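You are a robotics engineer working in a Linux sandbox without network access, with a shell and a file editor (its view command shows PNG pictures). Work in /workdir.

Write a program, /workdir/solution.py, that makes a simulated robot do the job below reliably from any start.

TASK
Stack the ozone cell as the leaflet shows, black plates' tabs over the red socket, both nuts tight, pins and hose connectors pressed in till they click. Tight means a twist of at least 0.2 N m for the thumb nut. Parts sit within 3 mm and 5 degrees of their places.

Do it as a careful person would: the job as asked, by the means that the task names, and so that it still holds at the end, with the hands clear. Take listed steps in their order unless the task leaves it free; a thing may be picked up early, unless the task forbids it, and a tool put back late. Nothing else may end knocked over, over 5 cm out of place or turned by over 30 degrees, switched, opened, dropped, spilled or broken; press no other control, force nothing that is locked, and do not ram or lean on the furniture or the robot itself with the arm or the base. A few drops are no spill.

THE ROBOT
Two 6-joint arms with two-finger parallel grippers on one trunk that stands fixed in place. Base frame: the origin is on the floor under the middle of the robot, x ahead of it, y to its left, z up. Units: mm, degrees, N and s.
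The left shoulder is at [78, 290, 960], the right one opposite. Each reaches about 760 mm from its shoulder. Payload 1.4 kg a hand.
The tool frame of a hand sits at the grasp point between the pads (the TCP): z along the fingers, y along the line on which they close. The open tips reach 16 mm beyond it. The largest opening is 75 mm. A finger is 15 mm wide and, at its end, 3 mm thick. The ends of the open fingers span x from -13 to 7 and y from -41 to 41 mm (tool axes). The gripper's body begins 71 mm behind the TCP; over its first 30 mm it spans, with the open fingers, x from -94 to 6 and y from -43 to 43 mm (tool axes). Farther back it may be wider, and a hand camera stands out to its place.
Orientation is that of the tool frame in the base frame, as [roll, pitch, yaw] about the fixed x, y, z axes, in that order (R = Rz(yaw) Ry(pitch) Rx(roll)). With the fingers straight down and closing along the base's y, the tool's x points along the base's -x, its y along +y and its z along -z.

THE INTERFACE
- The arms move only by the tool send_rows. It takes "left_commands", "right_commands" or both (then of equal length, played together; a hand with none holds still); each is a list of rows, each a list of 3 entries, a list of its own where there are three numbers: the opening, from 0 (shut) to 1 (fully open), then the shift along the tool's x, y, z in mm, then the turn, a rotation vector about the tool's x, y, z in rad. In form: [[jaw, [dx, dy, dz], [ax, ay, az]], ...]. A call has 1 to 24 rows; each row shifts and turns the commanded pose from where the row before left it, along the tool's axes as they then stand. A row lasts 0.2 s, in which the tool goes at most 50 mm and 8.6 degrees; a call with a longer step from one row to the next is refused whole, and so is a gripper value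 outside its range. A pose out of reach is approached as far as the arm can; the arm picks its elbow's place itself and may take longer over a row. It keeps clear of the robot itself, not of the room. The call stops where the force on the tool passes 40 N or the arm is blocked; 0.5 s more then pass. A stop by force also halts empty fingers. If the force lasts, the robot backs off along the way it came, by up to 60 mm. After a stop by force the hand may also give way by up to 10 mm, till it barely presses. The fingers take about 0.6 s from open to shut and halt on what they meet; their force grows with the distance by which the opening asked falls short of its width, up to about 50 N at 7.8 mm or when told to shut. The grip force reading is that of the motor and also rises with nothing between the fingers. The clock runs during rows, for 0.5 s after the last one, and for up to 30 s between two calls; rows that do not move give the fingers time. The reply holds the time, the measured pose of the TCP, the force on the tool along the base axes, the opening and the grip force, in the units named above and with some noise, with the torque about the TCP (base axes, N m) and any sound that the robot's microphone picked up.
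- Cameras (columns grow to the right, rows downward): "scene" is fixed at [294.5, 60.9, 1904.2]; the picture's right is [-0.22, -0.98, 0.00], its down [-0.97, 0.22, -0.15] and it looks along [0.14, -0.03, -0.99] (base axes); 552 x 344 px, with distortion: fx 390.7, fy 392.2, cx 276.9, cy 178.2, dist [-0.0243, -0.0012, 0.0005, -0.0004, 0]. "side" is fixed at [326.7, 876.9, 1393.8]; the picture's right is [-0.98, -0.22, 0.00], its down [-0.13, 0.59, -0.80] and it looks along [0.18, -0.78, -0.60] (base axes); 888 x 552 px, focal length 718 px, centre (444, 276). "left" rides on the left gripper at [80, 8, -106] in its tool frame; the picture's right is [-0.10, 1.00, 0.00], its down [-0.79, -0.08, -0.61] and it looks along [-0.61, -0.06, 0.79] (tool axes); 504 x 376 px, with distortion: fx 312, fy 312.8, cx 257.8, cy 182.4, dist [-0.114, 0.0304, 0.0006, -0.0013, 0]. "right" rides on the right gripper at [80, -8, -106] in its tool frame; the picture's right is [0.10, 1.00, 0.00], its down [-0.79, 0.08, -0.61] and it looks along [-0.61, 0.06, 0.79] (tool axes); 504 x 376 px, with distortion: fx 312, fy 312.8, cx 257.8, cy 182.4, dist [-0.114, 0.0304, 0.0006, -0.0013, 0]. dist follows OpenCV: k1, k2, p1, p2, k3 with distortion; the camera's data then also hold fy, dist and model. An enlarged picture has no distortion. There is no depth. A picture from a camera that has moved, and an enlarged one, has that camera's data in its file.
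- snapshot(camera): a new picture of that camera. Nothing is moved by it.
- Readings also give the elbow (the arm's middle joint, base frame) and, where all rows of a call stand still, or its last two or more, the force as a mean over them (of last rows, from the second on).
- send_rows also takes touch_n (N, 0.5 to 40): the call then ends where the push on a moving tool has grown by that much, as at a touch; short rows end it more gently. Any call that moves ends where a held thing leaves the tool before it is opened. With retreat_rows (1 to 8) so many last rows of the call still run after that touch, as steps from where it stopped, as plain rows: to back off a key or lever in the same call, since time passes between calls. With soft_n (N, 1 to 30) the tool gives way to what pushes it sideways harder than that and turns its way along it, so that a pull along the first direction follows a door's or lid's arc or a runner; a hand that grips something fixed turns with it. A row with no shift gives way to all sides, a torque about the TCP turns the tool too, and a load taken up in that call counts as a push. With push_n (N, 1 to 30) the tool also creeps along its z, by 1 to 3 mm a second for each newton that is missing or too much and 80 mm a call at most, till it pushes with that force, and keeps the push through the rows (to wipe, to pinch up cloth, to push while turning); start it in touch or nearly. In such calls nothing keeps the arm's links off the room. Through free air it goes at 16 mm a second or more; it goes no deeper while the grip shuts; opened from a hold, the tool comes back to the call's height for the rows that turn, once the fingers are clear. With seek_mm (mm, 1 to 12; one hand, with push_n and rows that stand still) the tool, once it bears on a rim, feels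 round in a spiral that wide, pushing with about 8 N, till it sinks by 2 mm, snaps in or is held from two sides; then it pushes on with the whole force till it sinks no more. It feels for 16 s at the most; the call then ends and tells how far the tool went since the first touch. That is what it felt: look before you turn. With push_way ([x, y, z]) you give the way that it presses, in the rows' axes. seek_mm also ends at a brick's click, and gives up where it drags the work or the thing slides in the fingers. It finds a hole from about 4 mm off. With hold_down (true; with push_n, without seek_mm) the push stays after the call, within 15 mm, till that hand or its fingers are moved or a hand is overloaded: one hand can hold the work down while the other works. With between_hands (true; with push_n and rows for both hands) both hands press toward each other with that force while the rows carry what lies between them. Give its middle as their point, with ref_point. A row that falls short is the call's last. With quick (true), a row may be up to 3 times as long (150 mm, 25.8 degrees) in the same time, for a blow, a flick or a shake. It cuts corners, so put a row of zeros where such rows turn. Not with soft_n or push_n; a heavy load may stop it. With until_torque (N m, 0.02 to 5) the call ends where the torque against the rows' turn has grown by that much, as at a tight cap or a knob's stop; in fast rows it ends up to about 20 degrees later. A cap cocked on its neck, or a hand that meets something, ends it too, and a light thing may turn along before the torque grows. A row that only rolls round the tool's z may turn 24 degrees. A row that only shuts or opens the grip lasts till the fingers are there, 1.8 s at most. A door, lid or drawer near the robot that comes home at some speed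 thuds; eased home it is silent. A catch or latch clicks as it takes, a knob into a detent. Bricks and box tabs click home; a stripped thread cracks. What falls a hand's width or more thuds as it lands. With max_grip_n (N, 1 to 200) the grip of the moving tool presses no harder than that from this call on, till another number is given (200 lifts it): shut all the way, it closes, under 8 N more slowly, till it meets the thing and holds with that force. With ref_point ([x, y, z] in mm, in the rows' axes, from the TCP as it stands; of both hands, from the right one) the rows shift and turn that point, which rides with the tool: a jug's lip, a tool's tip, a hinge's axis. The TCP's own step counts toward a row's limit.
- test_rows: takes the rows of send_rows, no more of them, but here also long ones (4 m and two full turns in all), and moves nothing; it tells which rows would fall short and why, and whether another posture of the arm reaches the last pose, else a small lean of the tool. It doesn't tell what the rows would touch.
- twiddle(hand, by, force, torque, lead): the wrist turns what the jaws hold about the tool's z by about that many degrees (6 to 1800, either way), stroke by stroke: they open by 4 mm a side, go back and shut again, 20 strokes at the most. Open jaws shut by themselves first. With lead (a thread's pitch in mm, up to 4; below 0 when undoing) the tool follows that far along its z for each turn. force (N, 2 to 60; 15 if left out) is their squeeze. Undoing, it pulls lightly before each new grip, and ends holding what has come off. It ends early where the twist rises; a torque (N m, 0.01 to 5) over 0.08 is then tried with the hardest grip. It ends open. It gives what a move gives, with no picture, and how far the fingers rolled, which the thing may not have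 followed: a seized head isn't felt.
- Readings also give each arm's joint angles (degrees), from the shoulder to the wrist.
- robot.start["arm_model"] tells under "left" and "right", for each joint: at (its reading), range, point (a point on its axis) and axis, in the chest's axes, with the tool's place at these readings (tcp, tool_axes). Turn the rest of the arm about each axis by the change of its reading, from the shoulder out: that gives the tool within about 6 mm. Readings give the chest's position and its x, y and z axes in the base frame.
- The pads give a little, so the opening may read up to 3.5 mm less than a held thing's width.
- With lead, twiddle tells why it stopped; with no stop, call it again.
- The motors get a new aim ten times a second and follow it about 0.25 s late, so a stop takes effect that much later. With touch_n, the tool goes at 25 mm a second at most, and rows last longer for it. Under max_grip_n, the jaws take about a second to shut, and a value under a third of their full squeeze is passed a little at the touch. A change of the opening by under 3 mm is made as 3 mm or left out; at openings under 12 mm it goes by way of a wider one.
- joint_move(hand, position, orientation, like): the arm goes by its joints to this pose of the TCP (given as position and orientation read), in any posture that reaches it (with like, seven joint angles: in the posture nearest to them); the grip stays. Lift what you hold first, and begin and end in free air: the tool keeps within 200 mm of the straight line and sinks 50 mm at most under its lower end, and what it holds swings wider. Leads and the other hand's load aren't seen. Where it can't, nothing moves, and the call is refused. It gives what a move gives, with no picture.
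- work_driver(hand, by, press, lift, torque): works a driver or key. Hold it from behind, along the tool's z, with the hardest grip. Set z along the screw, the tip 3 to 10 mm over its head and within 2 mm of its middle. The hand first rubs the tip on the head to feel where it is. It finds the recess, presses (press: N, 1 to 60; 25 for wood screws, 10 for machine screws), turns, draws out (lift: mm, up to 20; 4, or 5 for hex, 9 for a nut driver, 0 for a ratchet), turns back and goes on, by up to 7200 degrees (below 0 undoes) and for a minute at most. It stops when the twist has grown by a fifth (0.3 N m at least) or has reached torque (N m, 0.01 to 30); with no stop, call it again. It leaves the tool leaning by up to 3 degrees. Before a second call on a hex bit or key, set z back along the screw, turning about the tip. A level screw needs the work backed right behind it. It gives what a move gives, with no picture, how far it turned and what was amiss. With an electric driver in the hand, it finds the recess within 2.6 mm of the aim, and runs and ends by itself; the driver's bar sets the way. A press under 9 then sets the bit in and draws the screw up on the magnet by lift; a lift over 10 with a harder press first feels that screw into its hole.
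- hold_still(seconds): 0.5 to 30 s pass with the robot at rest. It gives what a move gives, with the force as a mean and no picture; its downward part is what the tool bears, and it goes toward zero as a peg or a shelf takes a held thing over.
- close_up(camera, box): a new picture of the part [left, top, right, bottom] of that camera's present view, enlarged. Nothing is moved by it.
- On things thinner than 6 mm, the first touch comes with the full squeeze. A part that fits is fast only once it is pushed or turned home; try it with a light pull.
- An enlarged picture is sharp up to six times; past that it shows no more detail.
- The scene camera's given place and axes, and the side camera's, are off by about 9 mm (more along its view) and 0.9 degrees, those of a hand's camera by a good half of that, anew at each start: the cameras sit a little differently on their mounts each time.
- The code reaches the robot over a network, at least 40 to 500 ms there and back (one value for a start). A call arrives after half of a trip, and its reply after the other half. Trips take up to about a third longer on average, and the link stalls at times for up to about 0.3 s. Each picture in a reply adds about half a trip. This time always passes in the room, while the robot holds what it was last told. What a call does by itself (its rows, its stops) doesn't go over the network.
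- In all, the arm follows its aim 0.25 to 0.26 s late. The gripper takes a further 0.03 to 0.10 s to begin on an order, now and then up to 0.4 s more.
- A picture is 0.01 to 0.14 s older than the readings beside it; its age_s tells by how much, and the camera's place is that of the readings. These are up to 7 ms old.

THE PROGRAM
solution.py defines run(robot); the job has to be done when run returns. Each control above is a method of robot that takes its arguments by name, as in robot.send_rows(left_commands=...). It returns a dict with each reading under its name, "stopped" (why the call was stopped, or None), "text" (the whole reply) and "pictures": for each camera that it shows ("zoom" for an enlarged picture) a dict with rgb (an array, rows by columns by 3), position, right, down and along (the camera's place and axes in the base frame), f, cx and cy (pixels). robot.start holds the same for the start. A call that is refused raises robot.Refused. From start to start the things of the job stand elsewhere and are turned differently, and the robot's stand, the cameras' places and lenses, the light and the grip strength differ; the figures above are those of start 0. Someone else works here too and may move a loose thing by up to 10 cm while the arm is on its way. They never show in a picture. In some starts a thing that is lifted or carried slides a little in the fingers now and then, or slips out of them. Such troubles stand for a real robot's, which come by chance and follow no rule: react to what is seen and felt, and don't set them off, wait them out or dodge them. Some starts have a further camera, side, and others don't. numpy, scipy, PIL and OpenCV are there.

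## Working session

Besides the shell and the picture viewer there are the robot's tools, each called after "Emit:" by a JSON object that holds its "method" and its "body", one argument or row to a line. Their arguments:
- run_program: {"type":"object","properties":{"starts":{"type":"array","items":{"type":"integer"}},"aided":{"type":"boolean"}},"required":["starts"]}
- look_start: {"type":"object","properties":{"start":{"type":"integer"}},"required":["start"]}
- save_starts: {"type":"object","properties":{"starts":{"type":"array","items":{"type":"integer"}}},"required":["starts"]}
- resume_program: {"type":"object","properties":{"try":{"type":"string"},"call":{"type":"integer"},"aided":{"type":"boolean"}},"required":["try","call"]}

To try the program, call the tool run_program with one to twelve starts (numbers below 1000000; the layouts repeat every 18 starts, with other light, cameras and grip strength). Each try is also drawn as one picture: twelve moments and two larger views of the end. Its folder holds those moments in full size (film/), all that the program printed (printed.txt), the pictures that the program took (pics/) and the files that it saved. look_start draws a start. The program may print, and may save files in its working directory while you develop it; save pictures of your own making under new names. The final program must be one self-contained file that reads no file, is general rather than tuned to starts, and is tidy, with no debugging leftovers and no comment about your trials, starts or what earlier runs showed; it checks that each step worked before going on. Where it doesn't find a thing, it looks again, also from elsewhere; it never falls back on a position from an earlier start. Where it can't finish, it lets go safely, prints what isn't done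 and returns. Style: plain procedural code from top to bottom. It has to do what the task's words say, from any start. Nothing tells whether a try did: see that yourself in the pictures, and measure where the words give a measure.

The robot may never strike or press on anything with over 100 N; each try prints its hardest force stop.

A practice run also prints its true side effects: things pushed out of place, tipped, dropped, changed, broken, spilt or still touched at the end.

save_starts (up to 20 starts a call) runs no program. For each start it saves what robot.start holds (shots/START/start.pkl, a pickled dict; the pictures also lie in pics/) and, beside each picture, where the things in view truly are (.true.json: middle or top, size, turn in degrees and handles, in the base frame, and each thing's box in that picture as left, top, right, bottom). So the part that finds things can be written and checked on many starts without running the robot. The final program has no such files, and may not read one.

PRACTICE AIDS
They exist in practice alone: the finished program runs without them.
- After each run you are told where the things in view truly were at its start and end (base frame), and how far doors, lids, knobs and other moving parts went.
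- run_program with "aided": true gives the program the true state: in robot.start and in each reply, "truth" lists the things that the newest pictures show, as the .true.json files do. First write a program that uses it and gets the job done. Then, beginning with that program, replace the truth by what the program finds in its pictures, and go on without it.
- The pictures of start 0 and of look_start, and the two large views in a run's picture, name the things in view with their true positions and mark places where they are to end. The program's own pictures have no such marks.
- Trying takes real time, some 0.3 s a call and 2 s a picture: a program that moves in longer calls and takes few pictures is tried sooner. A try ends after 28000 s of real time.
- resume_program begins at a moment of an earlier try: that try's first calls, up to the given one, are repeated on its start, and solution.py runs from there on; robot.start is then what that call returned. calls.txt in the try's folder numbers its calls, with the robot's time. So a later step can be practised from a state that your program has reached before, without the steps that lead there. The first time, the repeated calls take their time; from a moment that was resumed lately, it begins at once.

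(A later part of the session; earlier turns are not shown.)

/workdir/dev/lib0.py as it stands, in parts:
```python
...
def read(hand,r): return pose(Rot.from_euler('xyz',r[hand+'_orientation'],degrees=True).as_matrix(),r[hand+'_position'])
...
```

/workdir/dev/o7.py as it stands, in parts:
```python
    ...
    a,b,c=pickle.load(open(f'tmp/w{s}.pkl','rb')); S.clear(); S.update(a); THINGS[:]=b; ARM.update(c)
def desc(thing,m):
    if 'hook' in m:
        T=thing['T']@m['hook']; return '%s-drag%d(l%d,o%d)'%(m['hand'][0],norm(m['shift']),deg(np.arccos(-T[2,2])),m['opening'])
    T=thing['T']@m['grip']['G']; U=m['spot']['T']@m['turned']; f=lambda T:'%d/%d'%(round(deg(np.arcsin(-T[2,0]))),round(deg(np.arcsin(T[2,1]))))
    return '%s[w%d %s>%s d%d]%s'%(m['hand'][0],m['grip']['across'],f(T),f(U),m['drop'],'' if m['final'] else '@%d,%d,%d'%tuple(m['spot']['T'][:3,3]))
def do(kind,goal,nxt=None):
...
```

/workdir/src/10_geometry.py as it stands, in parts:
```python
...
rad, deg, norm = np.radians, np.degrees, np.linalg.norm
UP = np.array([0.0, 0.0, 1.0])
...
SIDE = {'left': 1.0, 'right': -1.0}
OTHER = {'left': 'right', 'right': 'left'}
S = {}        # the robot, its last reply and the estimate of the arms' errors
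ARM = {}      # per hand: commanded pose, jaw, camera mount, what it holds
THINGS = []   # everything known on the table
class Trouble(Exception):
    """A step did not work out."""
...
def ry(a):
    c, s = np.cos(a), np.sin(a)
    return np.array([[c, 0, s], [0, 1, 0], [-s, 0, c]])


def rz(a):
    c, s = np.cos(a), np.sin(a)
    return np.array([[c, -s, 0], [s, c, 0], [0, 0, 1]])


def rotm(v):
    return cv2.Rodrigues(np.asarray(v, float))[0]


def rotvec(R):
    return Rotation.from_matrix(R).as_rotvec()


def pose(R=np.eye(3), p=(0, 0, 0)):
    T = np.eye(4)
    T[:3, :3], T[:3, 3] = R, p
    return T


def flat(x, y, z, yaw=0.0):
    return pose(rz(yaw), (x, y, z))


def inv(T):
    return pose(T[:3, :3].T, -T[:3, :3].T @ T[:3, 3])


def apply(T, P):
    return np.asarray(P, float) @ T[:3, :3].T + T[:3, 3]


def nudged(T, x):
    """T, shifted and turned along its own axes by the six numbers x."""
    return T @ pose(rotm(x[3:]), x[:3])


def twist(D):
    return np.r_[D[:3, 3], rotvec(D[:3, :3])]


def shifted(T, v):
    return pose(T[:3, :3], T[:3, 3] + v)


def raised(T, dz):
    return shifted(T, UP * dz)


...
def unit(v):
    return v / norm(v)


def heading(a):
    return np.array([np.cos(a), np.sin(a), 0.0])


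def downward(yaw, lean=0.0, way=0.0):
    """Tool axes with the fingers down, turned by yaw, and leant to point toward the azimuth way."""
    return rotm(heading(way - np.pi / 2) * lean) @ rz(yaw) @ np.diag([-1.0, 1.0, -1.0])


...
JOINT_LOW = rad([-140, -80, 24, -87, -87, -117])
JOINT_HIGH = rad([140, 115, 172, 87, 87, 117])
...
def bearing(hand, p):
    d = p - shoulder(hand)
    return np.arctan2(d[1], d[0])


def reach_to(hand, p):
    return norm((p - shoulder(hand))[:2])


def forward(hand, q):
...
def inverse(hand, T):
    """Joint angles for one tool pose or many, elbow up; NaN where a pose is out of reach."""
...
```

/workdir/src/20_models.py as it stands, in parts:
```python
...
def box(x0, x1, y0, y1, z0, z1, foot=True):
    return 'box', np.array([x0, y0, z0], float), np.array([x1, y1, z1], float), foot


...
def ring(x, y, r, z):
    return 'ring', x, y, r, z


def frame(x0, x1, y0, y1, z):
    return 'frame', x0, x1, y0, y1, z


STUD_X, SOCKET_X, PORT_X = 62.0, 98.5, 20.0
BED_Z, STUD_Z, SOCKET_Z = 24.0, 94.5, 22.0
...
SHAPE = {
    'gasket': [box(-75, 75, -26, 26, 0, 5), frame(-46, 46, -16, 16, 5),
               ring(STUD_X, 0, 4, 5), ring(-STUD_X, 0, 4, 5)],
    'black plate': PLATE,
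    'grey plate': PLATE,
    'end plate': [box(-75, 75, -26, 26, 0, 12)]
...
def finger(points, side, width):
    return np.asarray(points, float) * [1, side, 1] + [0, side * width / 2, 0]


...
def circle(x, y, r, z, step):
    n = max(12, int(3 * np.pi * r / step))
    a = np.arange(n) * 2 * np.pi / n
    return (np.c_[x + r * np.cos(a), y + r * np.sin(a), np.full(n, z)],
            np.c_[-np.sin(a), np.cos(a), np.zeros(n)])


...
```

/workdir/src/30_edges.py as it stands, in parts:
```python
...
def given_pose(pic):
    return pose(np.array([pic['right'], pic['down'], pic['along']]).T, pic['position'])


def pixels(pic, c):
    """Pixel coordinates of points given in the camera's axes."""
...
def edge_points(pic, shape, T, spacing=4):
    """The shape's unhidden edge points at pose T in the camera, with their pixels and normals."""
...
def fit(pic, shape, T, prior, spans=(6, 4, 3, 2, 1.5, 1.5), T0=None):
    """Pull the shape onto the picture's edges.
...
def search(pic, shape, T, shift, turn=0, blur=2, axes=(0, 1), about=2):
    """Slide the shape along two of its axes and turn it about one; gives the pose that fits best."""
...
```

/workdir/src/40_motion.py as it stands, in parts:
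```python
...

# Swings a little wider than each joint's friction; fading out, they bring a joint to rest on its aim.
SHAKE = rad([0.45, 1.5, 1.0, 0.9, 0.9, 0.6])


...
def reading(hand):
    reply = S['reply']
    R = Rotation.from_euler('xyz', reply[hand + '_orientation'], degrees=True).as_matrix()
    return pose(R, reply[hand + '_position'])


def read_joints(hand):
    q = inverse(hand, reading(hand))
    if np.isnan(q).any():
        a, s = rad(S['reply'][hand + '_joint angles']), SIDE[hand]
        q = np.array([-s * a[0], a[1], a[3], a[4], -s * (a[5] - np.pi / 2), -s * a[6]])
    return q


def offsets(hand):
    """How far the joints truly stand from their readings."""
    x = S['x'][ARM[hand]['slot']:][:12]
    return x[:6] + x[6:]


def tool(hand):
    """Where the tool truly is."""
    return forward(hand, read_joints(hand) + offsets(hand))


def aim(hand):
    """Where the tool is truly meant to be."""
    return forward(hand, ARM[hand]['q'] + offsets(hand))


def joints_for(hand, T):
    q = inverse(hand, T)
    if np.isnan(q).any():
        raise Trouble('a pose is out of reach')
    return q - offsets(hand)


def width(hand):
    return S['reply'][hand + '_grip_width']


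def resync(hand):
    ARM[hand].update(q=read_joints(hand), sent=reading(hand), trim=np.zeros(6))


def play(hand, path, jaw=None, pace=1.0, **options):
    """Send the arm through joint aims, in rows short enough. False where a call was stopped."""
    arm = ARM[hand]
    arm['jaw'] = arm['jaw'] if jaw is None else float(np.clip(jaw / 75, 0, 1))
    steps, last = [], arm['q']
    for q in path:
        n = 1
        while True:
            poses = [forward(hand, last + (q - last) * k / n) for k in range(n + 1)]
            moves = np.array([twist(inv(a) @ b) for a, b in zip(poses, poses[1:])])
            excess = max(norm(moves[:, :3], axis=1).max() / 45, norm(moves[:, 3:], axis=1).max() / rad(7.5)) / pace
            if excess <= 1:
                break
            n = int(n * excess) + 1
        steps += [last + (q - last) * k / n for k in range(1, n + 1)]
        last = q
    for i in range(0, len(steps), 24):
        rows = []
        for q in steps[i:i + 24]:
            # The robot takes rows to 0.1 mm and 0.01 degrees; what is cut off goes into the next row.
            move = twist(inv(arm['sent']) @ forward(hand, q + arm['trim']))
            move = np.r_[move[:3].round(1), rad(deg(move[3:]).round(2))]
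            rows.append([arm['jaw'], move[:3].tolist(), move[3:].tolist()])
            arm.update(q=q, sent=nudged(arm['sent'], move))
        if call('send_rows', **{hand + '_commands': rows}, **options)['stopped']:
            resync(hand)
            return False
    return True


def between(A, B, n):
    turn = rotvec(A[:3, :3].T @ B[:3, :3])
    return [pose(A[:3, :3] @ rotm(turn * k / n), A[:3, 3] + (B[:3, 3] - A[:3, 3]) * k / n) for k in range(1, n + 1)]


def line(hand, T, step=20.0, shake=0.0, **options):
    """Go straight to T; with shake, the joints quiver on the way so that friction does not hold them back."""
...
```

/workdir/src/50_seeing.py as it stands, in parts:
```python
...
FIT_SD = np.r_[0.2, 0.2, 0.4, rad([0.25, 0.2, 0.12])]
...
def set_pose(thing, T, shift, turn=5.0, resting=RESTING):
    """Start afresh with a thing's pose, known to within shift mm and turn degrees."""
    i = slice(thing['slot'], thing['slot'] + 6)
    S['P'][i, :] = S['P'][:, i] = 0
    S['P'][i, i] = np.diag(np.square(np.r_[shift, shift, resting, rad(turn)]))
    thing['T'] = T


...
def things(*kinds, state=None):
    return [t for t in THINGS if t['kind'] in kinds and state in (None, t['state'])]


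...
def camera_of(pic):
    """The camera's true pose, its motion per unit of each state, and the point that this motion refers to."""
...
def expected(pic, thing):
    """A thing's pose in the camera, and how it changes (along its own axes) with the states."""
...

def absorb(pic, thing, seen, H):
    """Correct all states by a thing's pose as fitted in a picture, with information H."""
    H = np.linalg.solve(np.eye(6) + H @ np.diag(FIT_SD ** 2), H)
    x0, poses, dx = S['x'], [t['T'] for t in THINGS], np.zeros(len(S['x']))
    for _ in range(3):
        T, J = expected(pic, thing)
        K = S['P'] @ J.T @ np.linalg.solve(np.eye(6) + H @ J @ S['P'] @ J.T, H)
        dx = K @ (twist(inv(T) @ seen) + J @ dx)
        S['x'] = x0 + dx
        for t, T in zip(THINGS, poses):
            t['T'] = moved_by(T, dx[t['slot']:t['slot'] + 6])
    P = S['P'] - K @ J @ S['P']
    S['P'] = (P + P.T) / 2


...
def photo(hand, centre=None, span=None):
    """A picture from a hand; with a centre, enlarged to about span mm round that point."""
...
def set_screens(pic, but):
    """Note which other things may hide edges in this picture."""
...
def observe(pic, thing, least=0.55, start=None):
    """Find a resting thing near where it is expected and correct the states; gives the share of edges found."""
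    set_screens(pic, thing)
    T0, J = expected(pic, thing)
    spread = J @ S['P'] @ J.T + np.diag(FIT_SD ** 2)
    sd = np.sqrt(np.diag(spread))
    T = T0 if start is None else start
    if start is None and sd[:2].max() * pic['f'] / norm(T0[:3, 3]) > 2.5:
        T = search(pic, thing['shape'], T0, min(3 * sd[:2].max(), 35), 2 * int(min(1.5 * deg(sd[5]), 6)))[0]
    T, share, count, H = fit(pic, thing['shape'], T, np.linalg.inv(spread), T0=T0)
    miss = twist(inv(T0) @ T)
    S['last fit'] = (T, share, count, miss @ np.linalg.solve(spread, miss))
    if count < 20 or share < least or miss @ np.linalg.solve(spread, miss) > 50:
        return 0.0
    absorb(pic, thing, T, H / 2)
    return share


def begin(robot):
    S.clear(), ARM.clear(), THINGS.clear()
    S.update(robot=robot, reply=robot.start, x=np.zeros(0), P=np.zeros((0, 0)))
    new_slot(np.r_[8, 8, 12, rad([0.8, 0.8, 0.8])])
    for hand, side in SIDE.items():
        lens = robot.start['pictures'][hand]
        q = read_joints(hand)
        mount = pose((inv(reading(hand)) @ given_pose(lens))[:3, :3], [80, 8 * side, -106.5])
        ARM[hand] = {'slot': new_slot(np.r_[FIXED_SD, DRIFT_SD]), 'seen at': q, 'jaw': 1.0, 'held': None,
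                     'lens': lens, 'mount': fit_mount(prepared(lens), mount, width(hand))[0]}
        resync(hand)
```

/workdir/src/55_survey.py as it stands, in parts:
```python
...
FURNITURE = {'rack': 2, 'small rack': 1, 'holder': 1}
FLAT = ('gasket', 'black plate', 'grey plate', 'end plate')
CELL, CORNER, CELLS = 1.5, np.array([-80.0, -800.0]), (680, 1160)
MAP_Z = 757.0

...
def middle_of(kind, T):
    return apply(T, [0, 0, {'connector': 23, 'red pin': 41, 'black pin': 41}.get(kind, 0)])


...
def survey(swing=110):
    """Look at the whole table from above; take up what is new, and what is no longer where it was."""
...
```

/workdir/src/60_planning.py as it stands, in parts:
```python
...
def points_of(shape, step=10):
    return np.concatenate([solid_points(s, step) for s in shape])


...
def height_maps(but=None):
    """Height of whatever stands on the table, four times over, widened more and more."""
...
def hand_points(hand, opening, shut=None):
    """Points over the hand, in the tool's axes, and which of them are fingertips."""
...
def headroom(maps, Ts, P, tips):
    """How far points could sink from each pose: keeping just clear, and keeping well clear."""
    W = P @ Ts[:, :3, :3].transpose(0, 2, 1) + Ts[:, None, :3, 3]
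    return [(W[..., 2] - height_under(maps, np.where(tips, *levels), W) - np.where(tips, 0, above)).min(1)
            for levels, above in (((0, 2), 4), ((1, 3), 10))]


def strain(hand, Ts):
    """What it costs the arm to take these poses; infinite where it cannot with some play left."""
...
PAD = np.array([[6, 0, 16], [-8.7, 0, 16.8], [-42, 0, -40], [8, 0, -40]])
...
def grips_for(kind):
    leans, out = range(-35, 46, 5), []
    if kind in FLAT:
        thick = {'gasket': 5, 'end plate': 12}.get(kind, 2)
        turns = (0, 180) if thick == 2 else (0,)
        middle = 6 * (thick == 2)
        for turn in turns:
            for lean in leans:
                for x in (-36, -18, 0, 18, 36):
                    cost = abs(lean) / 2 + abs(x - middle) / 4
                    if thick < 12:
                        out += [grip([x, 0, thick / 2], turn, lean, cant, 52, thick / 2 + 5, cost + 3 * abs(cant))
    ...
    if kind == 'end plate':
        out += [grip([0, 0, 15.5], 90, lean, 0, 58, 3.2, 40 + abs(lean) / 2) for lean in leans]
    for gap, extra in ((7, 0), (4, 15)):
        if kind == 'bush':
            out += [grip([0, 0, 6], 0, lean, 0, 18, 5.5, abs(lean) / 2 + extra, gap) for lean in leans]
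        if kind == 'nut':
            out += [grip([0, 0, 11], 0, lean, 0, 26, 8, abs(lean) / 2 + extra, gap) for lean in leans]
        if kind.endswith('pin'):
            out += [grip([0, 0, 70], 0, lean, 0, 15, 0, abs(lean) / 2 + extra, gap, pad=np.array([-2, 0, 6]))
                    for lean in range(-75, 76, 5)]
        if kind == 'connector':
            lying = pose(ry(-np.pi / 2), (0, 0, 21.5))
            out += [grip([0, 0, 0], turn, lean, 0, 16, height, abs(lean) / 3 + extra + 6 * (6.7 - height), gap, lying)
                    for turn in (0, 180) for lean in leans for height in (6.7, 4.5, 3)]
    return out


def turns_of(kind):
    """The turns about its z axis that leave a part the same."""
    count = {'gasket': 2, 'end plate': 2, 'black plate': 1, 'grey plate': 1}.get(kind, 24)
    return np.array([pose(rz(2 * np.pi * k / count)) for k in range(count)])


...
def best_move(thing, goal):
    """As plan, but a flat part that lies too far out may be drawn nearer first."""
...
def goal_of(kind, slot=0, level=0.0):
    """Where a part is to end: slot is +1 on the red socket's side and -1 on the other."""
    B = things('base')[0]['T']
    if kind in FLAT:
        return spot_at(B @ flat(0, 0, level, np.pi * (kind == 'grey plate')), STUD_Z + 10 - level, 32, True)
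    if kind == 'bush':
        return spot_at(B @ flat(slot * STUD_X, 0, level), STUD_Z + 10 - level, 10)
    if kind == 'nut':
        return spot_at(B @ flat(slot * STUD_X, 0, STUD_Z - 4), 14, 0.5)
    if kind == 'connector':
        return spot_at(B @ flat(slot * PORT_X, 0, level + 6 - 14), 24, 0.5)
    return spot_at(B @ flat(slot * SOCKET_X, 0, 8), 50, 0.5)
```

```bash
cd /workdir
python3 - <<'E'
s=open('src/40_motion.py').read()
s=s.replace('''# Swings a little wider than each joint's friction; fading out, they bring a joint to rest on its aim.
SHAKE = rad([0.45, 1.5, 1.0, 0.9, 0.9, 0.6])
''','''# How far friction keeps each joint behind its aim, and how stiff the joints are (N mm per rad).
FRICTION = rad([0.3, 0.9, 0.5, 0.4, 0.4, 0.25])
STIFFNESS = np.array([80e3, 80e3, 80e3, 10e3, 10e3, 10e3])
# Joints come to rest most evenly when they always make their last motion the same way.
LAST_WAY = np.array([1, 1, 1, -1, 1, 1])
SHOULDER = np.eye(6)[1]
''')
a=s.index("def resync("); 
s=s[:a]+'''def resync(hand):
    ARM[hand].update(q=read_joints(hand), sent=reading(hand), way=np.zeros(6), push=np.zeros(6))


def play(hand, path, pace=1.0, **options):
    """Send the arm through joint aims, in rows short enough, making up for sag and friction."""
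    arm = ARM[hand]
    aims, last = [], arm['q']
    for q in path:
        a, b = forward(hand, last), forward(hand, q)
        n = int(max(norm((b - a)[:3, 3]) / 42, deg(np.abs(q - last).max()) / 7, deg(norm(twist(inv(a) @ b)[3:])) / 7) / pace) + 1
        aims += [last + (q - last) * k / n for k in range(1, n + 1)]
        last = q
    rows, sent = [], arm['sent']
    for q in aims:
        arm['way'] = np.clip(arm['way'] + 4 * (q - arm['q']) / FRICTION, -1, 1)
        arm['q'] = q
        goal = forward(hand, q + arm['trim'] + arm['push'] + FRICTION * arm['way'])
        whole = twist(inv(sent) @ goal)
        for left in range(int(max(norm(whole[:3]) / 49, deg(norm(whole[3:])) / 8.4)) + 1, 0, -1):
            # The robot takes rows to 0.1 mm and 0.01 degrees; what is cut off goes into the next row.
            move = twist(inv(sent) @ goal) / left
            move = np.r_[move[:3].round(1), rad(deg(move[3:]).round(2))]
            rows.append([arm['jaw'], move[:3].tolist(), move[3:].tolist()])
            sent = nudged(sent, move)
    arm['sent'] = sent
    for i in range(0, len(rows), 24):
        send(hand, rows[i:i + 24], **options)


def send(hand, rows, **options):
    stopped = call('send_rows', **{hand + '_commands': rows}, **options)['stopped']
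    if stopped:
        resync(hand)
        raise Trouble(f'the {hand} arm was stopped: {stopped}')


def jaws(hand, opening, force=200):
    ARM[hand]['jaw'] = float(np.clip(opening / 75, 0, 1))
    send(hand, [[ARM[hand]['jaw'], [0, 0, 0], [0, 0, 0]]], max_grip_n=force)
    return width(hand)


def between(A, B, n):
    turn = rotvec(A[:3, :3].T @ B[:3, :3])
    return [pose(A[:3, :3] @ rotm(turn * k / n), A[:3, 3] + (B[:3, 3] - A[:3, 3]) * k / n) for k in range(1, n + 1)]


def line(hand, T, step=8.0, rest=1):
    """Go straight to T in steps of about so many mm, and rest there for some rows."""
    A = aim(hand)
    n = int(max(norm(T[:3, 3] - A[:3, 3]) / step, deg(norm(twist(inv(A) @ T)[3:])) / 5)) + 1
    play(hand, [joints_for(hand, U) for U in between(A, T, n) + [T] * rest])


def swung(hand, q, dz):
    """These joints with only the shoulder turned, so that the tool rises by about dz."""
    return q - SHOULDER * dz / reach_to(hand, forward(hand, q)[:3, 3])


def risen(hand, q, dz):
    """These joints with the tool straight higher by dz where the arm reaches that, else swung higher."""
    up = inverse(hand, raised(forward(hand, q + offsets(hand)), dz)) - offsets(hand)
    return up if (up > JOINT_LOW + rad([3, 3, 8, 3, 3, 3])).all() and (up < JOINT_HIGH - rad(3)).all() else swung(hand, q, dz)


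def rise(hand, dz, step=8.0):
    q, n = ARM[hand]['q'], int(dz / step) + 1
    top = risen(hand, q, dz)
    play(hand, [q + (top - q) * min(k / n, 1) for k in range(1, n + 3)])


def landing_miss(hand, T, points):
    """By how much points that ride with the tool would miss their places at T, if only the shoulder went on."""
    q, goal = read_joints(hand) + offsets(hand), apply(T, points)
    for _ in range(2):
        q = swung(hand, q, (goal - apply(forward(hand, q), points))[:, 2].mean())
    return (apply(forward(hand, q), points) - goal)[:, :2]


def hover(hand, T, height, points, tolerance, tries=6):
    """Come to rest so that the shoulder alone, going down by height, takes the tool to T."""
    arm = ARM[hand]
    q = swung(hand, joints_for(hand, T), height)
    back = q - 1.6 * FRICTION * LAST_WAY
    for k in range(tries):
        play(hand, [back] * 3 + [q + (back - q) * (1 - s) ** 2 for s in np.arange(1, 13) / 12] + [q], pace=0.4)
        miss = norm(landing_miss(hand, T, points), axis=1).max()
        lag = q - read_joints(hand)
        if miss < tolerance * (1 + 0.15 * k) and abs(lag[1]) < rad(0.4):
            break
        arm['trim'] = arm['trim'] + lag * (1.0 if k == 0 else 0.6)
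    return miss


def sink(hand, depth, step=2.0):
    """Go down by the shoulder alone."""
    q, n = ARM[hand]['q'], int(depth / step) + 1
    play(hand, [swung(hand, q, -depth * min(k / n, 1)) for k in range(1, n + 2)])
'''
open('src/40_motion.py','w').write(s)

s=open('src/50_seeing.py').read()
s=s.replace("""    H = np.linalg.solve(np.eye(6) + H @ np.diag(FIT_SD ** 2), H)
""","""    H = np.linalg.solve(np.eye(6) + H @ fit_spread(thing, seen), H)
""").replace("""def absorb(""",'''def fit_spread(thing, T):
    """Errors of a fit that its edges don't show; a small thing's distance is the least sure."""
    sight = np.r_[inv(T)[:3, 3], 0, 0, 0] * (0.002 if thing['kind'] in ('base', *FLAT) else 0.008)
    return np.diag(FIT_SD ** 2) + np.outer(sight, sight)


def absorb(''').replace("J @ S['P'] @ J.T + np.diag(FIT_SD ** 2)","J @ S['P'] @ J.T + fit_spread(thing, T0)")
s=s.replace("'jaw': 1.0, 'held': None,","'jaw': 1.0, 'held': None, 'trim': np.zeros(6),")
s=s.replace("def begin(",'''def in_view(pic, thing):
    set_screens(pic, thing)
    T = expected(pic, thing)[0]
    return norm(T[:3, 3]) < 420 and len(edge_points(pic, thing['shape'], T)[0]) > (60 if thing['kind'] in ('base', *FLAT) else 22)


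def observe_all(pic, but=None):
    """Correct the states by all resting things in a picture, the large ones first; gives those that were found."""
    resting = [t for t in things('base', *FLAT) + things('nut', 'bush') if t['state'] == 'loose' and t is not but]
    return [t for t in resting if in_view(pic, t) and observe(pic, t, 0.7)]


def get_bearings(pic):
    """With the arm's errors still unknown, find all large things in view as one shape. True where that worked."""
    group = [t for t in things('base', *FLAT, state='loose') if in_view(pic, t)]
    if not group:
        return False
    lead = max(group, key=lambda t: len(edge_points(pic, t['shape'], expected(pic, t)[0])[0]))
    shape = [('part', t['shape'], inv(lead['T']) @ t['T']) for t in group]
    pic['screens'] = []
    T = search(pic, shape, expected(pic, lead)[0], 40, 12, blur=3)[0]
    T = fit(pic, shape, T, [20, 20, 20, 0.1, 0.1, 0.1], spans=(10, 8, 6, 4, 3, 2))[0]
    return observe(pic, lead, 0.7, start=T) > 0


def begin(''')
open('src/50_seeing.py','w').write(s)
s=open('src/55_survey.py').read()
s=s.replace("FLAT = ('gasket', 'black plate', 'grey plate', 'end plate')\n","")
open('src/55_survey.py','w').write(s)
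s=open('src/20_models.py').read()
s=s.replace("STUD_X, SOCKET_X","FLAT = ('gasket', 'black plate', 'grey plate', 'end plate')\nTHICK = dict(zip(FLAT, (5.0, 2.0, 2.0, 12.0)))\nSTUD_X, SOCKET_X",1)
open('src/20_models.py','w').write(s)
s=open('src/60_planning.py').read()
s=s.replace("thick = {'gasket': 5, 'end plate': 12}.get(kind, 2)","thick = THICK[kind]")
s=s.replace("""            lying = pose(ry(-np.pi / 2), (0, 0, 21.5))
            out += [grip([0, 0, 0], turn,""","""            lying = pose(ry(-np.pi / 2), (0, 0, 24))
            out += [grip([0, 0, 0], turn,""")
s=s.replace("level + 6 - 14), 24, 0.5)","level + 6 - 6), 16, 0.5)").replace("flat(slot * SOCKET_X, 0, 8), 50, 0.5)","flat(slot * SOCKET_X, 0, SOCKET_Z - 4), 42, 0.5)").replace("grip([0, 0, 70], 0, lean","grip([0, 0, 72], 0, lean")
open('src/60_planning.py','w').write(s)
E
cat > src/70_handling.py <<'E'
# ---------------------------------------------------------------- getting about

def travel(hand, q):
    """Go to these joints, rising on the way as far as it takes to pass over everything."""
    arm, maps = ARM[hand], height_maps()
    P, tips = hand_points(hand, width(hand))
    if arm['held'] is not None:
        load = apply(arm['held']['grip'], points_of(arm['held']['shape']))
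        P, tips = np.r_[P, load], np.r_[tips, np.ones(len(load), bool)]
    heights = np.array([forward(hand, end)[2, 3] for end in (arm['q'], q)])
    for lift in (0, 20, 40, 60, 80, 100, 130, 160, 200, 250):
        up, over = (risen(hand, end, dz) for end, dz in zip((arm['q'], q), np.maximum(heights.min() + lift - heights, 0)))
        way = np.linspace(up, over, int(deg(np.abs(over - up).max()) / 1.5) + 2)
        if headroom(maps, np.array([forward(hand, step + offsets(hand)) for step in way]), P, tips & False)[1].min() > 6:
            break
    path = []
    for a, b in ((arm['q'], up), (over, q)):
        path.append([*np.linspace(a, b, int(norm((forward(hand, a) - forward(hand, b))[:3, 3]) / 22) + 2)[1:], b])
    play(hand, path[0] + [over] + path[1] + [q])


def park(hand, swing=75):
    """Fold an arm away to its side."""
    q = rad([swing * SIDE[hand], -5, 105, 80, 0, 0])
    if np.abs(ARM[hand]['q'] - q).max() > 0.01:
        travel(hand, q)


def use(hand):
    if ARM[OTHER[hand]]['q'][0] * SIDE[OTHER[hand]] < rad(70):
        park(OTHER[hand])


def viewpoints(hand, target, distance=230):
    """Tool poses from which the hand's camera has the target in full view, the easiest first."""
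    maps, way = height_maps(), bearing(hand, target)
    sight = ARM[hand]['mount'][:3, :3] @ unit(np.array([0, -0.15, 1]))
    Ts = []
    for lean in range(0, 61, 15):
        for roll in range(-90, 91, 30):
            R = downward(way + rad(roll), rad(lean), way)
            if (R @ sight)[2] < -0.55:
                Ts.append(pose(R, target - R @ (ARM[hand]['mount'][:3, 3] + sight * distance)))
    Ts = np.array(Ts)
    cost = strain(hand, Ts) + 40 * (Ts[:, :3, :3] @ sight)[:, 2]
    cost[headroom(maps, Ts, *hand_points(hand, 75))[1] < 25] = np.inf
    return [Ts[i] for i in np.argsort(cost) if np.isfinite(cost[i])]


def learn_arm(hand):
    """Look at the rack and the base from several sides, which tells how the arm truly lies."""
    use(hand)
    jaws(hand, 75)
    base = things('base')[0]['T']
    rack = min(things('rack'), key=lambda r: reach_to(hand, r['T'][:3, 3]))['T']
    targets = [apply(rack, [0, 0, 17]), apply(rack, [0, 0, 17]), apply(base, [0, 0, 30]), apply(base, [0, 0, 30])]
    found, last = 0, None
    for k, target in enumerate(targets):
        views = viewpoints(hand, target, 280 if k == 0 else 230)[:8]
        if not views:
            continue
        last = views[0] if k % 2 == 0 else min(views, key=lambda T: T[:3, 0] @ last[:3, 0])
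        travel(hand, joints_for(hand, last))
        pic = photo(hand)
        if found or get_bearings(pic):
            found += len(observe_all(pic))
        dbg('learn', hand, found, deg(offsets(hand)), pic=pic)
    if not found:
        raise Trouble(f'the {hand} camera finds none of the parts')
    ARM[hand]['learnt'] = True


# ---------------------------------------------------------------- taking a part

def look_at(hand, thing):
    """Find a resting thing from where the hand is."""
    pic = photo(hand)
    observe_all(pic, but=thing)
    if thing['kind'] not in FLAT:
        pic = photo(hand, middle_of(thing['kind'], thing['T']), 110)
    found = observe(pic, thing, 0.5)
    if not found:
        set_pose(thing, thing['T'], 8, 6)
        found = observe(pic, thing, 0.65)
    dbg('look', thing['kind'], S['last fit'][1:], thing['T'][:3, 3], pic=pic)
    if not found:
        thing['state'] = 'lost'
        raise Trouble(f'the {thing["kind"]} is not where it was')


def squeezed(thing, hand):
    """A held part's shape; the fingers squash a gasket that they take across its width."""
    if thing['kind'] != 'gasket' or abs(thing['grip'][1, 1]) < 0.7:
        return thing['shape']
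    k = min(1.0, (width(hand) + 1) / 52)
    return [box(-75, 75, -26 * k, 26 * k, 0, 5), frame(-46, 46, -16 * k, 16 * k, 5),
            ring(STUD_X, 0, 2 + 2 * k, 5), ring(-STUD_X, 0, 2 + 2 * k, 5)]


def measure(hand, pic):
    """Find how the part sits in the fingers."""
    thing, mount = ARM[hand]['held'], ARM[hand]['mount']
    pic['screens'] = []
    shape, grip, best = squeezed(thing, hand), thing['grip'], (0.0,)
    axes = np.kron(np.eye(2), grip[:3, :3])
    for loose in (1, 4):
        prior = axes.T @ np.diag(1 / np.square([1.5 * loose, 0.7, 1.5 * loose, 0.03, 0.04 * loose, 0.02])) @ axes
        T, share, count, _ = fit(pic, shape, inv(mount) @ grip, prior, spans=(6 * loose, 4 * loose, 6, 4, 3, 2, 1.5, 1.5))
        best = max(best, (share, mount @ T), key=lambda b: b[0])
        if share > 0.75:
            break
    dbg('held', thing['kind'], best[0], count, twist(inv(grip) @ best[-1]) * [1, 1, 1, 57, 57, 57] if best[0] else '', width(hand))
    if best[0] > 0.45:
        thing['grip'] = best[1]
    thing['T'] = tool(hand) @ thing['grip']
    return best[0] > 0.45


def lower_onto(hand, T, height, points, tolerance=1.5):
    """Bring the tool down to T from so high over it; gives how far above T it ends."""
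    hover(hand, raised(T, height - 3), 3, points, tolerance, tries=4)
    line(hand, T, 3)
    for _ in range(3):
        short = tool(hand)[2, 3] - T[2, 3]
        if short < 0.8 or short > 6:
            break
        sink(hand, short + 0.3, 1)
    return tool(hand)[2, 3] - T[2, 3]


def take(thing, move):
    hand, g = move['hand'], move['grip']
    arm = ARM[hand]
    use(hand)
    jaws(hand, g['opening'])
    top = apply(thing['T'], points_of(thing['shape']))[:, 2].max()
    tips = np.concatenate([finger(PAD[:2], side, g['opening']) for side in (-1, 1)])
    height = top - apply(thing['T'] @ g['G'], tips)[:, 2].min() + 4
    travel(hand, risen(hand, joints_for(hand, thing['T'] @ g['G']), height + 25))
    look_at(hand, thing)
    T = thing['T'] @ g['G']
    short = lower_onto(hand, T, height, tips)
    dbg('down', short, (tool(hand) - T)[:3, 3], S['reply'][hand + '_force'])
    if short > 3:
        raise Trouble(f'the fingers do not get down beside the {thing["kind"]}')
    grip = inv(tool(hand)) @ thing['T']
    held = jaws(hand, 0)
    if not g['across'] * (0.55 if thing['kind'] == 'gasket' else 0.7) < held < g['across'] + 3:
        raise Trouble(f'the fingers missed the {thing["kind"]}')
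    grip[1, 3] = inv(g['G'])[1, 3] * min(1.0, held / g['across'] if thing['kind'] == 'gasket' and g['across'] > 40 else 1.0)
    thing.update(grip=grip, state='held', across=held)
    arm['held'] = thing
    rise(hand, 12, 3)
    rise(hand, 35 if thing['kind'].endswith('pin') else 20)
    still_held(hand)


def still_held(hand):
    if width(hand) < 0.7 * ARM[hand]['held']['across']:
        raise Trouble(f'the {ARM[hand]["held"]["kind"]} has slipped out')


def let_go(hand, opening, T, state):
    """Open the fingers; the part is expected to come to rest at T."""
    thing = ARM[hand]['held']
    jaws(hand, opening)
    set_pose(thing, T, 1.0 if state == 'set' else 4.0, 1.0 if state == 'set' else 4.0)
    thing['state'], ARM[hand]['held'] = state, None


def same_way(kind, T, like):
    """Of the poses that are all one for this part, that nearest to the pose like."""
    return max(T @ turns_of(kind), key=lambda U: np.trace(U[:3, :3].T @ like[:3, :3]))


def lay_down(move):
    hand, g = move['hand'], move['grip']
    thing = ARM[hand]['held']
    T = raised(move['spot']['T'] @ move['turned'], move['drop'] + 0.5)
    travel(hand, risen(hand, joints_for(hand, T), 30))
    still_held(hand)
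    measure(hand, photo(hand))
    place = same_way(thing['kind'], move['spot']['T'], T @ thing['grip'])
    T = raised(T, raised(place, move['drop'] + 0.5)[2, 3] - (T @ thing['grip'])[2, 3])
    lower_onto(hand, T, 14, np.zeros((1, 3)), 2.5)
    lying = tool(hand) @ thing['grip']
    let_go(hand, g['opening'], pose(place[:3, :3], np.r_[lying[:2, 3], place[2, 3]]), 'loose')
    rise(hand, 30, 5)


def drag(thing, move):
    """Hook the fingertips behind a flat part and draw it nearer."""
    hand = move['hand']
    use(hand)
    jaws(hand, move['opening'])
    travel(hand, risen(hand, joints_for(hand, thing['T'] @ move['hook']), 45))
    look_at(hand, thing)
    T = thing['T'] @ move['hook']
    hover(hand, T, 12, np.zeros((1, 3)), 2.0, tries=4)
    sink(hand, tool(hand)[2, 3] - T[2, 3])
    length = norm(move['shift']) + 8
    for d in np.linspace(0, length, int(length / 22) + 2)[1:]:
        goal = shifted(T, unit(move['shift']) * d)
        line(hand, goal, 4, 0)
        dbg('drag', d, (tool(hand) - goal)[:3, 3], S['reply'][hand + '_force'])
        ARM[hand]['trim'] = ARM[hand]['trim'] + swung(hand, ARM[hand]['q'], 0.7 * (goal - tool(hand))[2, 3]) - ARM[hand]['q']
    line(hand, shifted(aim(hand), UP * 6 - unit(move['shift']) * 8), 4, 0)
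    rise(hand, 30)
    set_pose(thing, shifted(thing['T'], move['shift']), 5, 4)


# ---------------------------------------------------------------- putting parts over the studs

def look_at_base(hand, small=False):
    """One picture for the base and for the part in the fingers."""
    pic = photo(hand)
    held = measure(hand, pic)
    seen = observe_all(pic)
    dbg('base', [t['kind'] for t in seen], S['last fit'][1:], deg(offsets(hand)), pic=pic)
    return held


def over_the_studs(move, goal_now):
    """Lower the held part over one stud or both, trying round about where it does not go on."""
    hand = move['hand']
    thing = ARM[hand]['held']
    kind = thing['kind']
    holes_at = np.array([[-STUD_X, 0, 0], [STUD_X, 0, 0]] if kind in FLAT else [[0.0, 0, 0]])
    like = goal_now()['T'] @ move['turned'] @ thing['grip']

    def tool_at(z, dx=0.0, dy=0.0, turn=0.0):
        B, T = things('base')[0]['T'], same_way(kind, goal_now()['T'], like)
        T = shifted(T, B[:3, :3] @ [dx, dy, z - (inv(B) @ T)[2, 3]])
        return T @ pose(rz(turn)) @ inv(thing['grip'])

    def height():
        return (inv(things('base')[0]['T']) @ tool(hand) @ thing['grip'])[2, 3]

    aside = [tool_at(STUD_Z + 18, 0, dy) for dy in (50, -50)] if kind in FLAT else []
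    aside = [T for T in aside if np.isfinite(strain(hand, T))][:1] + [tool_at(STUD_Z + 18)]
    travel(hand, joints_for(hand, aside[0]))
    hover(hand, aside[0], 0, np.zeros((1, 3)), 99, tries=1)
    still_held(hand)
    look_at_base(hand)
    step = 1.9 if kind in FLAT else 1.2
    for k, (dx, dy) in enumerate([(0, 0), (0, 0)] + [heading(a)[:2] * step for a in rad([0, 120, 240, 180, 300, 60])]):
        miss = hover(hand, tool_at(STUD_Z, dx, dy), 7, apply(thing['grip'], holes_at), 0.5)
        sink(hand, height() - STUD_Z + 13)
        dbg('land', k, miss, (inv(things('base')[0]['T']) @ tool(hand) @ thing['grip'])[:3, 3], S['reply'][hand + '_force'], width(hand))
        if height() < STUD_Z - 6:
            break
        look_at_base(hand)
        dbg('  at', (inv(things('base')[0]['T']) @ tool(hand) @ thing['grip'])[:3, 3])
        play(hand, [swung(hand, ARM[hand]['q'], 20)] * 2, pace=0.3)
    else:
        raise Trouble(f'the {kind} does not go over the studs')
    level = (inv(things('base')[0]['T']) @ goal_now()['T'])[2, 3]
    line(hand, tool_at(level + move['drop'] + 1), 4)
    dbg('low', level, height(), S['reply'][hand + '_force'], width(hand))
    let_go(hand, move['grip']['opening'], same_way(kind, goal_now()['T'], like), 'set')
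    rise(hand, 40)
    pic = photo(hand)
    observe_all(pic)
    set_pose(thing, thing['T'], 1.5, 1.5, np.r_[4, rad([3, 3])])
    share = observe(pic, thing)
    dbg('set', share, twist(inv(goal_now()['T']) @ thing['T']) * [1, 1, 1, 57, 57, 57], pic=pic)
E
cat > src/80_job.py <<'E'
# ---------------------------------------------------------------- the job

STEPS = ([(kind, 0) for kind in ['gasket', 'black plate', 'gasket', 'grey plate'] * 2 + ['gasket', 'end plate']]
         + [('bush', 1), ('bush', -1), ('nut', 1), ('nut', -1), ('red pin', 1), ('black pin', -1),
            ('connector', 1), ('connector', -1)])


def level_for(step):
    return BED_Z + sum(THICK.get(kind, 0) for kind, _ in STEPS[:step])


def choose(step):
    """Which part to use for a step, and its first move. One that lies in front of the next plate goes first."""
    kind, slot = STEPS[step]
    following = [k for k, _ in STEPS[step + 1:] if k in FLAT[1:3]][:1] if kind in FLAT else []
    options = []
    for thing in things(kind, state='loose'):
        cost, move = best_move(thing, goal_of(kind, slot, level_for(step)))
        in_front = any(norm((t['T'] - thing['T'])[:2, 3]) < 100 for t in things(*following, state='loose'))
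        options.append((cost - 100 * in_front - 200 * (thing is S.get('in work')), thing, move))
    if not options or np.isinf(min(o[0] for o in options)):
        raise Trouble(f'no {kind} can be reached')
    return min(options, key=lambda o: o[0])[1:]


def do_step(step):
    kind, slot = STEPS[step]
    for _ in range(6):
        thing, move = choose(step)
        S['in work'] = thing
        dbg('move', step, kind, thing['T'][:3, 3], move=(thing, move))
        if 'hook' in move:
            drag(thing, move)
            continue
        take(thing, move)
        if not move['final']:
            lay_down(move)
            continue
        return seat(move, kind, slot, step)


def seat(move, kind, slot, step):
    over_the_studs(move, lambda: goal_of(kind, slot, level_for(step)))
E
cat > dev/debug.py <<'E'
import pickle, time, traceback
np.set_printoptions(precision=1,suppress=True,linewidth=200)
D={'calls':0,'n':0,'t0':time.time(),'log':[]}
def draw(pic,items,k=1):
    im=cv2.resize(pic['rgb'][:,:,::-1],None,fx=k,fy=k,interpolation=cv2.INTER_CUBIC)
    for shape,T,col in items:
        P,uv,n=edge_points(pic,shape,T,6)
        for u in (uv+.5)*k-.5: cv2.circle(im,(int(u[0]*16),int(u[1]*16)),8,col,-1,cv2.LINE_AA,4)
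    return im
def desc(thing,m):
    if 'hook' in m:
        T=thing['T']@m['hook']; return '%s-drag%d(l%d,o%d)'%(m['hand'][0],norm(m['shift']),deg(np.arccos(-T[2,2])),m['opening'])
    T=thing['T']@m['grip']['G']; U=m['spot']['T']@m['turned']; f=lambda T:'%d/%d'%(round(deg(np.arcsin(-T[2,0]))),round(deg(np.arcsin(T[2,1]))))
    return '%s[w%d %s>%s d%d]%s'%(m['hand'][0],m['grip']['across'],f(T),f(U),m['drop'],'' if m['final'] else '@%d,%d,%d'%tuple(m['spot']['T'][:3,3]))
def fmt(a):
    if isinstance(a,(float,np.floating)): return '%.2f'%a if abs(a)<10 else '%.1f'%a
    if isinstance(a,(tuple,list)): return '('+' '.join(map(fmt,a))+')'
    return ' '.join(str(a).split()).replace('[ ','[')
def dbg(*a,pic=None,move=None):
    s=' '.join(map(fmt,a))
    if move: s+=' '+desc(*move)
    if pic is not None:
        name='p%03d'%D['calls']; s+=' <%s>'%name
        d={k:v for k,v in pic.items() if isinstance(k,str) and k not in('gx','gy','screens')}
        d['C']=camera_of(pic)[0]; back=inv(d['C']); items=[]
        for t in THINGS:
            if t['state']=='held' and 'hand' in pic and ARM[pic['hand']]['held'] is t: items.append((squeezed(t,pic['hand']),inv(ARM[pic['hand']]['mount'])@t['grip'],(0,255,255),t['kind']))
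            elif t['state'] in('loose','set','lost'): items.append((t['shape'],back@t['T'],(0,255,0),t['kind']))
        d['things']=[(i[3],i[1]) for i in items]; pic['screens']=[]
        if 'hand' in pic: d['mount']=ARM[pic['hand']]['mount']
        pickle.dump(d,open(name+'.pkl','wb')); cv2.imwrite(name+'.jpg',draw(pic,[i[:3] for i in items],1.5))
    open('log.txt','a').write('%d %s\n'%(D['calls'],s))
_call,_call_camera=call,call_camera
def call(name,**a):
    D['calls']+=1; r=_call(name,**a)
    for h in SIDE:
        if h+'_commands' in a and 'trim' in ARM[h]: D['log'].append((D['calls'],h,ARM[h]['q'].copy(),ARM[h]['trim'].copy(),ARM[h]['way'].copy(),ARM[h]['push'].copy(),read_joints(h),r[h+'_force'],r[h+'_moment'],r[h+'_grip_width'],ARM[h]['held'] is not None))
    x=[l for l in r['text'].split('\n') if l.strip() and not l.startswith(('left','right','chest','clock'))]
    if x or r['stopped']: dbg('  TEXT',' / '.join(x)[:260])
    return r
def call_camera(name,**a):
    D['calls']+=1; return _call_camera(name,**a)
def checkpoint(name):
    pickle.dump(({k:v for k,v in S.items() if k not in('robot',) and not(isinstance(k,tuple))},ARM,THINGS,D['calls']),open('ck_%s.pkl'%name,'wb')); pickle.dump(D['log'],open('joints.pkl','wb'))
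    dbg('CK',name,'clock',S['reply']['clock'],'real %.0f'%(time.time()-D['t0']))
def restore(robot,path):
    s,a,t,D['calls']=pickle.load(open('/workdir/runs/'+path+'.pkl','rb')); S.clear(); S.update(s,robot=robot); ARM.clear(); ARM.update(a); THINGS[:]=t
    for x in THINGS: x['shape']=SHAPE[x['kind']]
def side(name,P,half=60,cam='side'):
    sd=S['views'][cam]; u,v=pixels(sd,apply(inv(given_pose(sd)),np.array(P,float)))
    p=call_camera('close_up',camera=cam,box=[int(u-half*1.6),int(v-half),int(u+half*1.6),int(v+half)]); cv2.imwrite(name+'.jpg',p['rgb'][:,:,::-1])
def opening_moves(robot):
    begin(robot); S['views']={k:{a:b for a,b in v.items() if a!='rgb'} for k,v in robot.start['pictures'].items()}
    survey(); dbg('survey',[t['kind'] for t in THINGS].__len__())
    for h in SIDE: learn_arm(h)
    checkpoint('start')
def guarded(f):
    def run(robot):
        try: f(robot)
        except Exception: dbg('EXC',traceback.format_exc()[-700:]); checkpoint('exc'); print('EXC')
    return run
E
cat > dev/m1.py <<'E'
@guarded
def run(robot):
    opening_moves(robot)
    for step in range(3):
        do_step(step); checkpoint(str(step))
E
python3 - <<'E'
import re
s=open('/workdir/dev/o7.py').read()
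a=s.index("def desc("); b=s.index("def do(")
open('/workdir/dev/o7.py','w').write(s[:a]+s[b:])
E
./build.sh dev/m1.py && python3 dev/o7.py 0 9 | tr '|' '\n' | grep -E "red|con|=="
```

```text
== 0 9s gas(526,369)17 l[w52 -15/0>-15/0 d5] 
 red(471,-355)inf FAIL 
 con(429,-284)39 r[w16 -14/-15>75/0 d0] 
 con(347,-415)inf FAIL
== 9 10s gas(438,319)10 l[w52 20/0>20/0 d5] 
 red(496,-404)44 r[w15 55/0>55/0 d0] 
 con(401,-467)101 r[w16 0/0>0/0 d0]@471,-159,748 r[w16 -15/0>75/0 d0] 
 con(693,-223)inf FAIL
```

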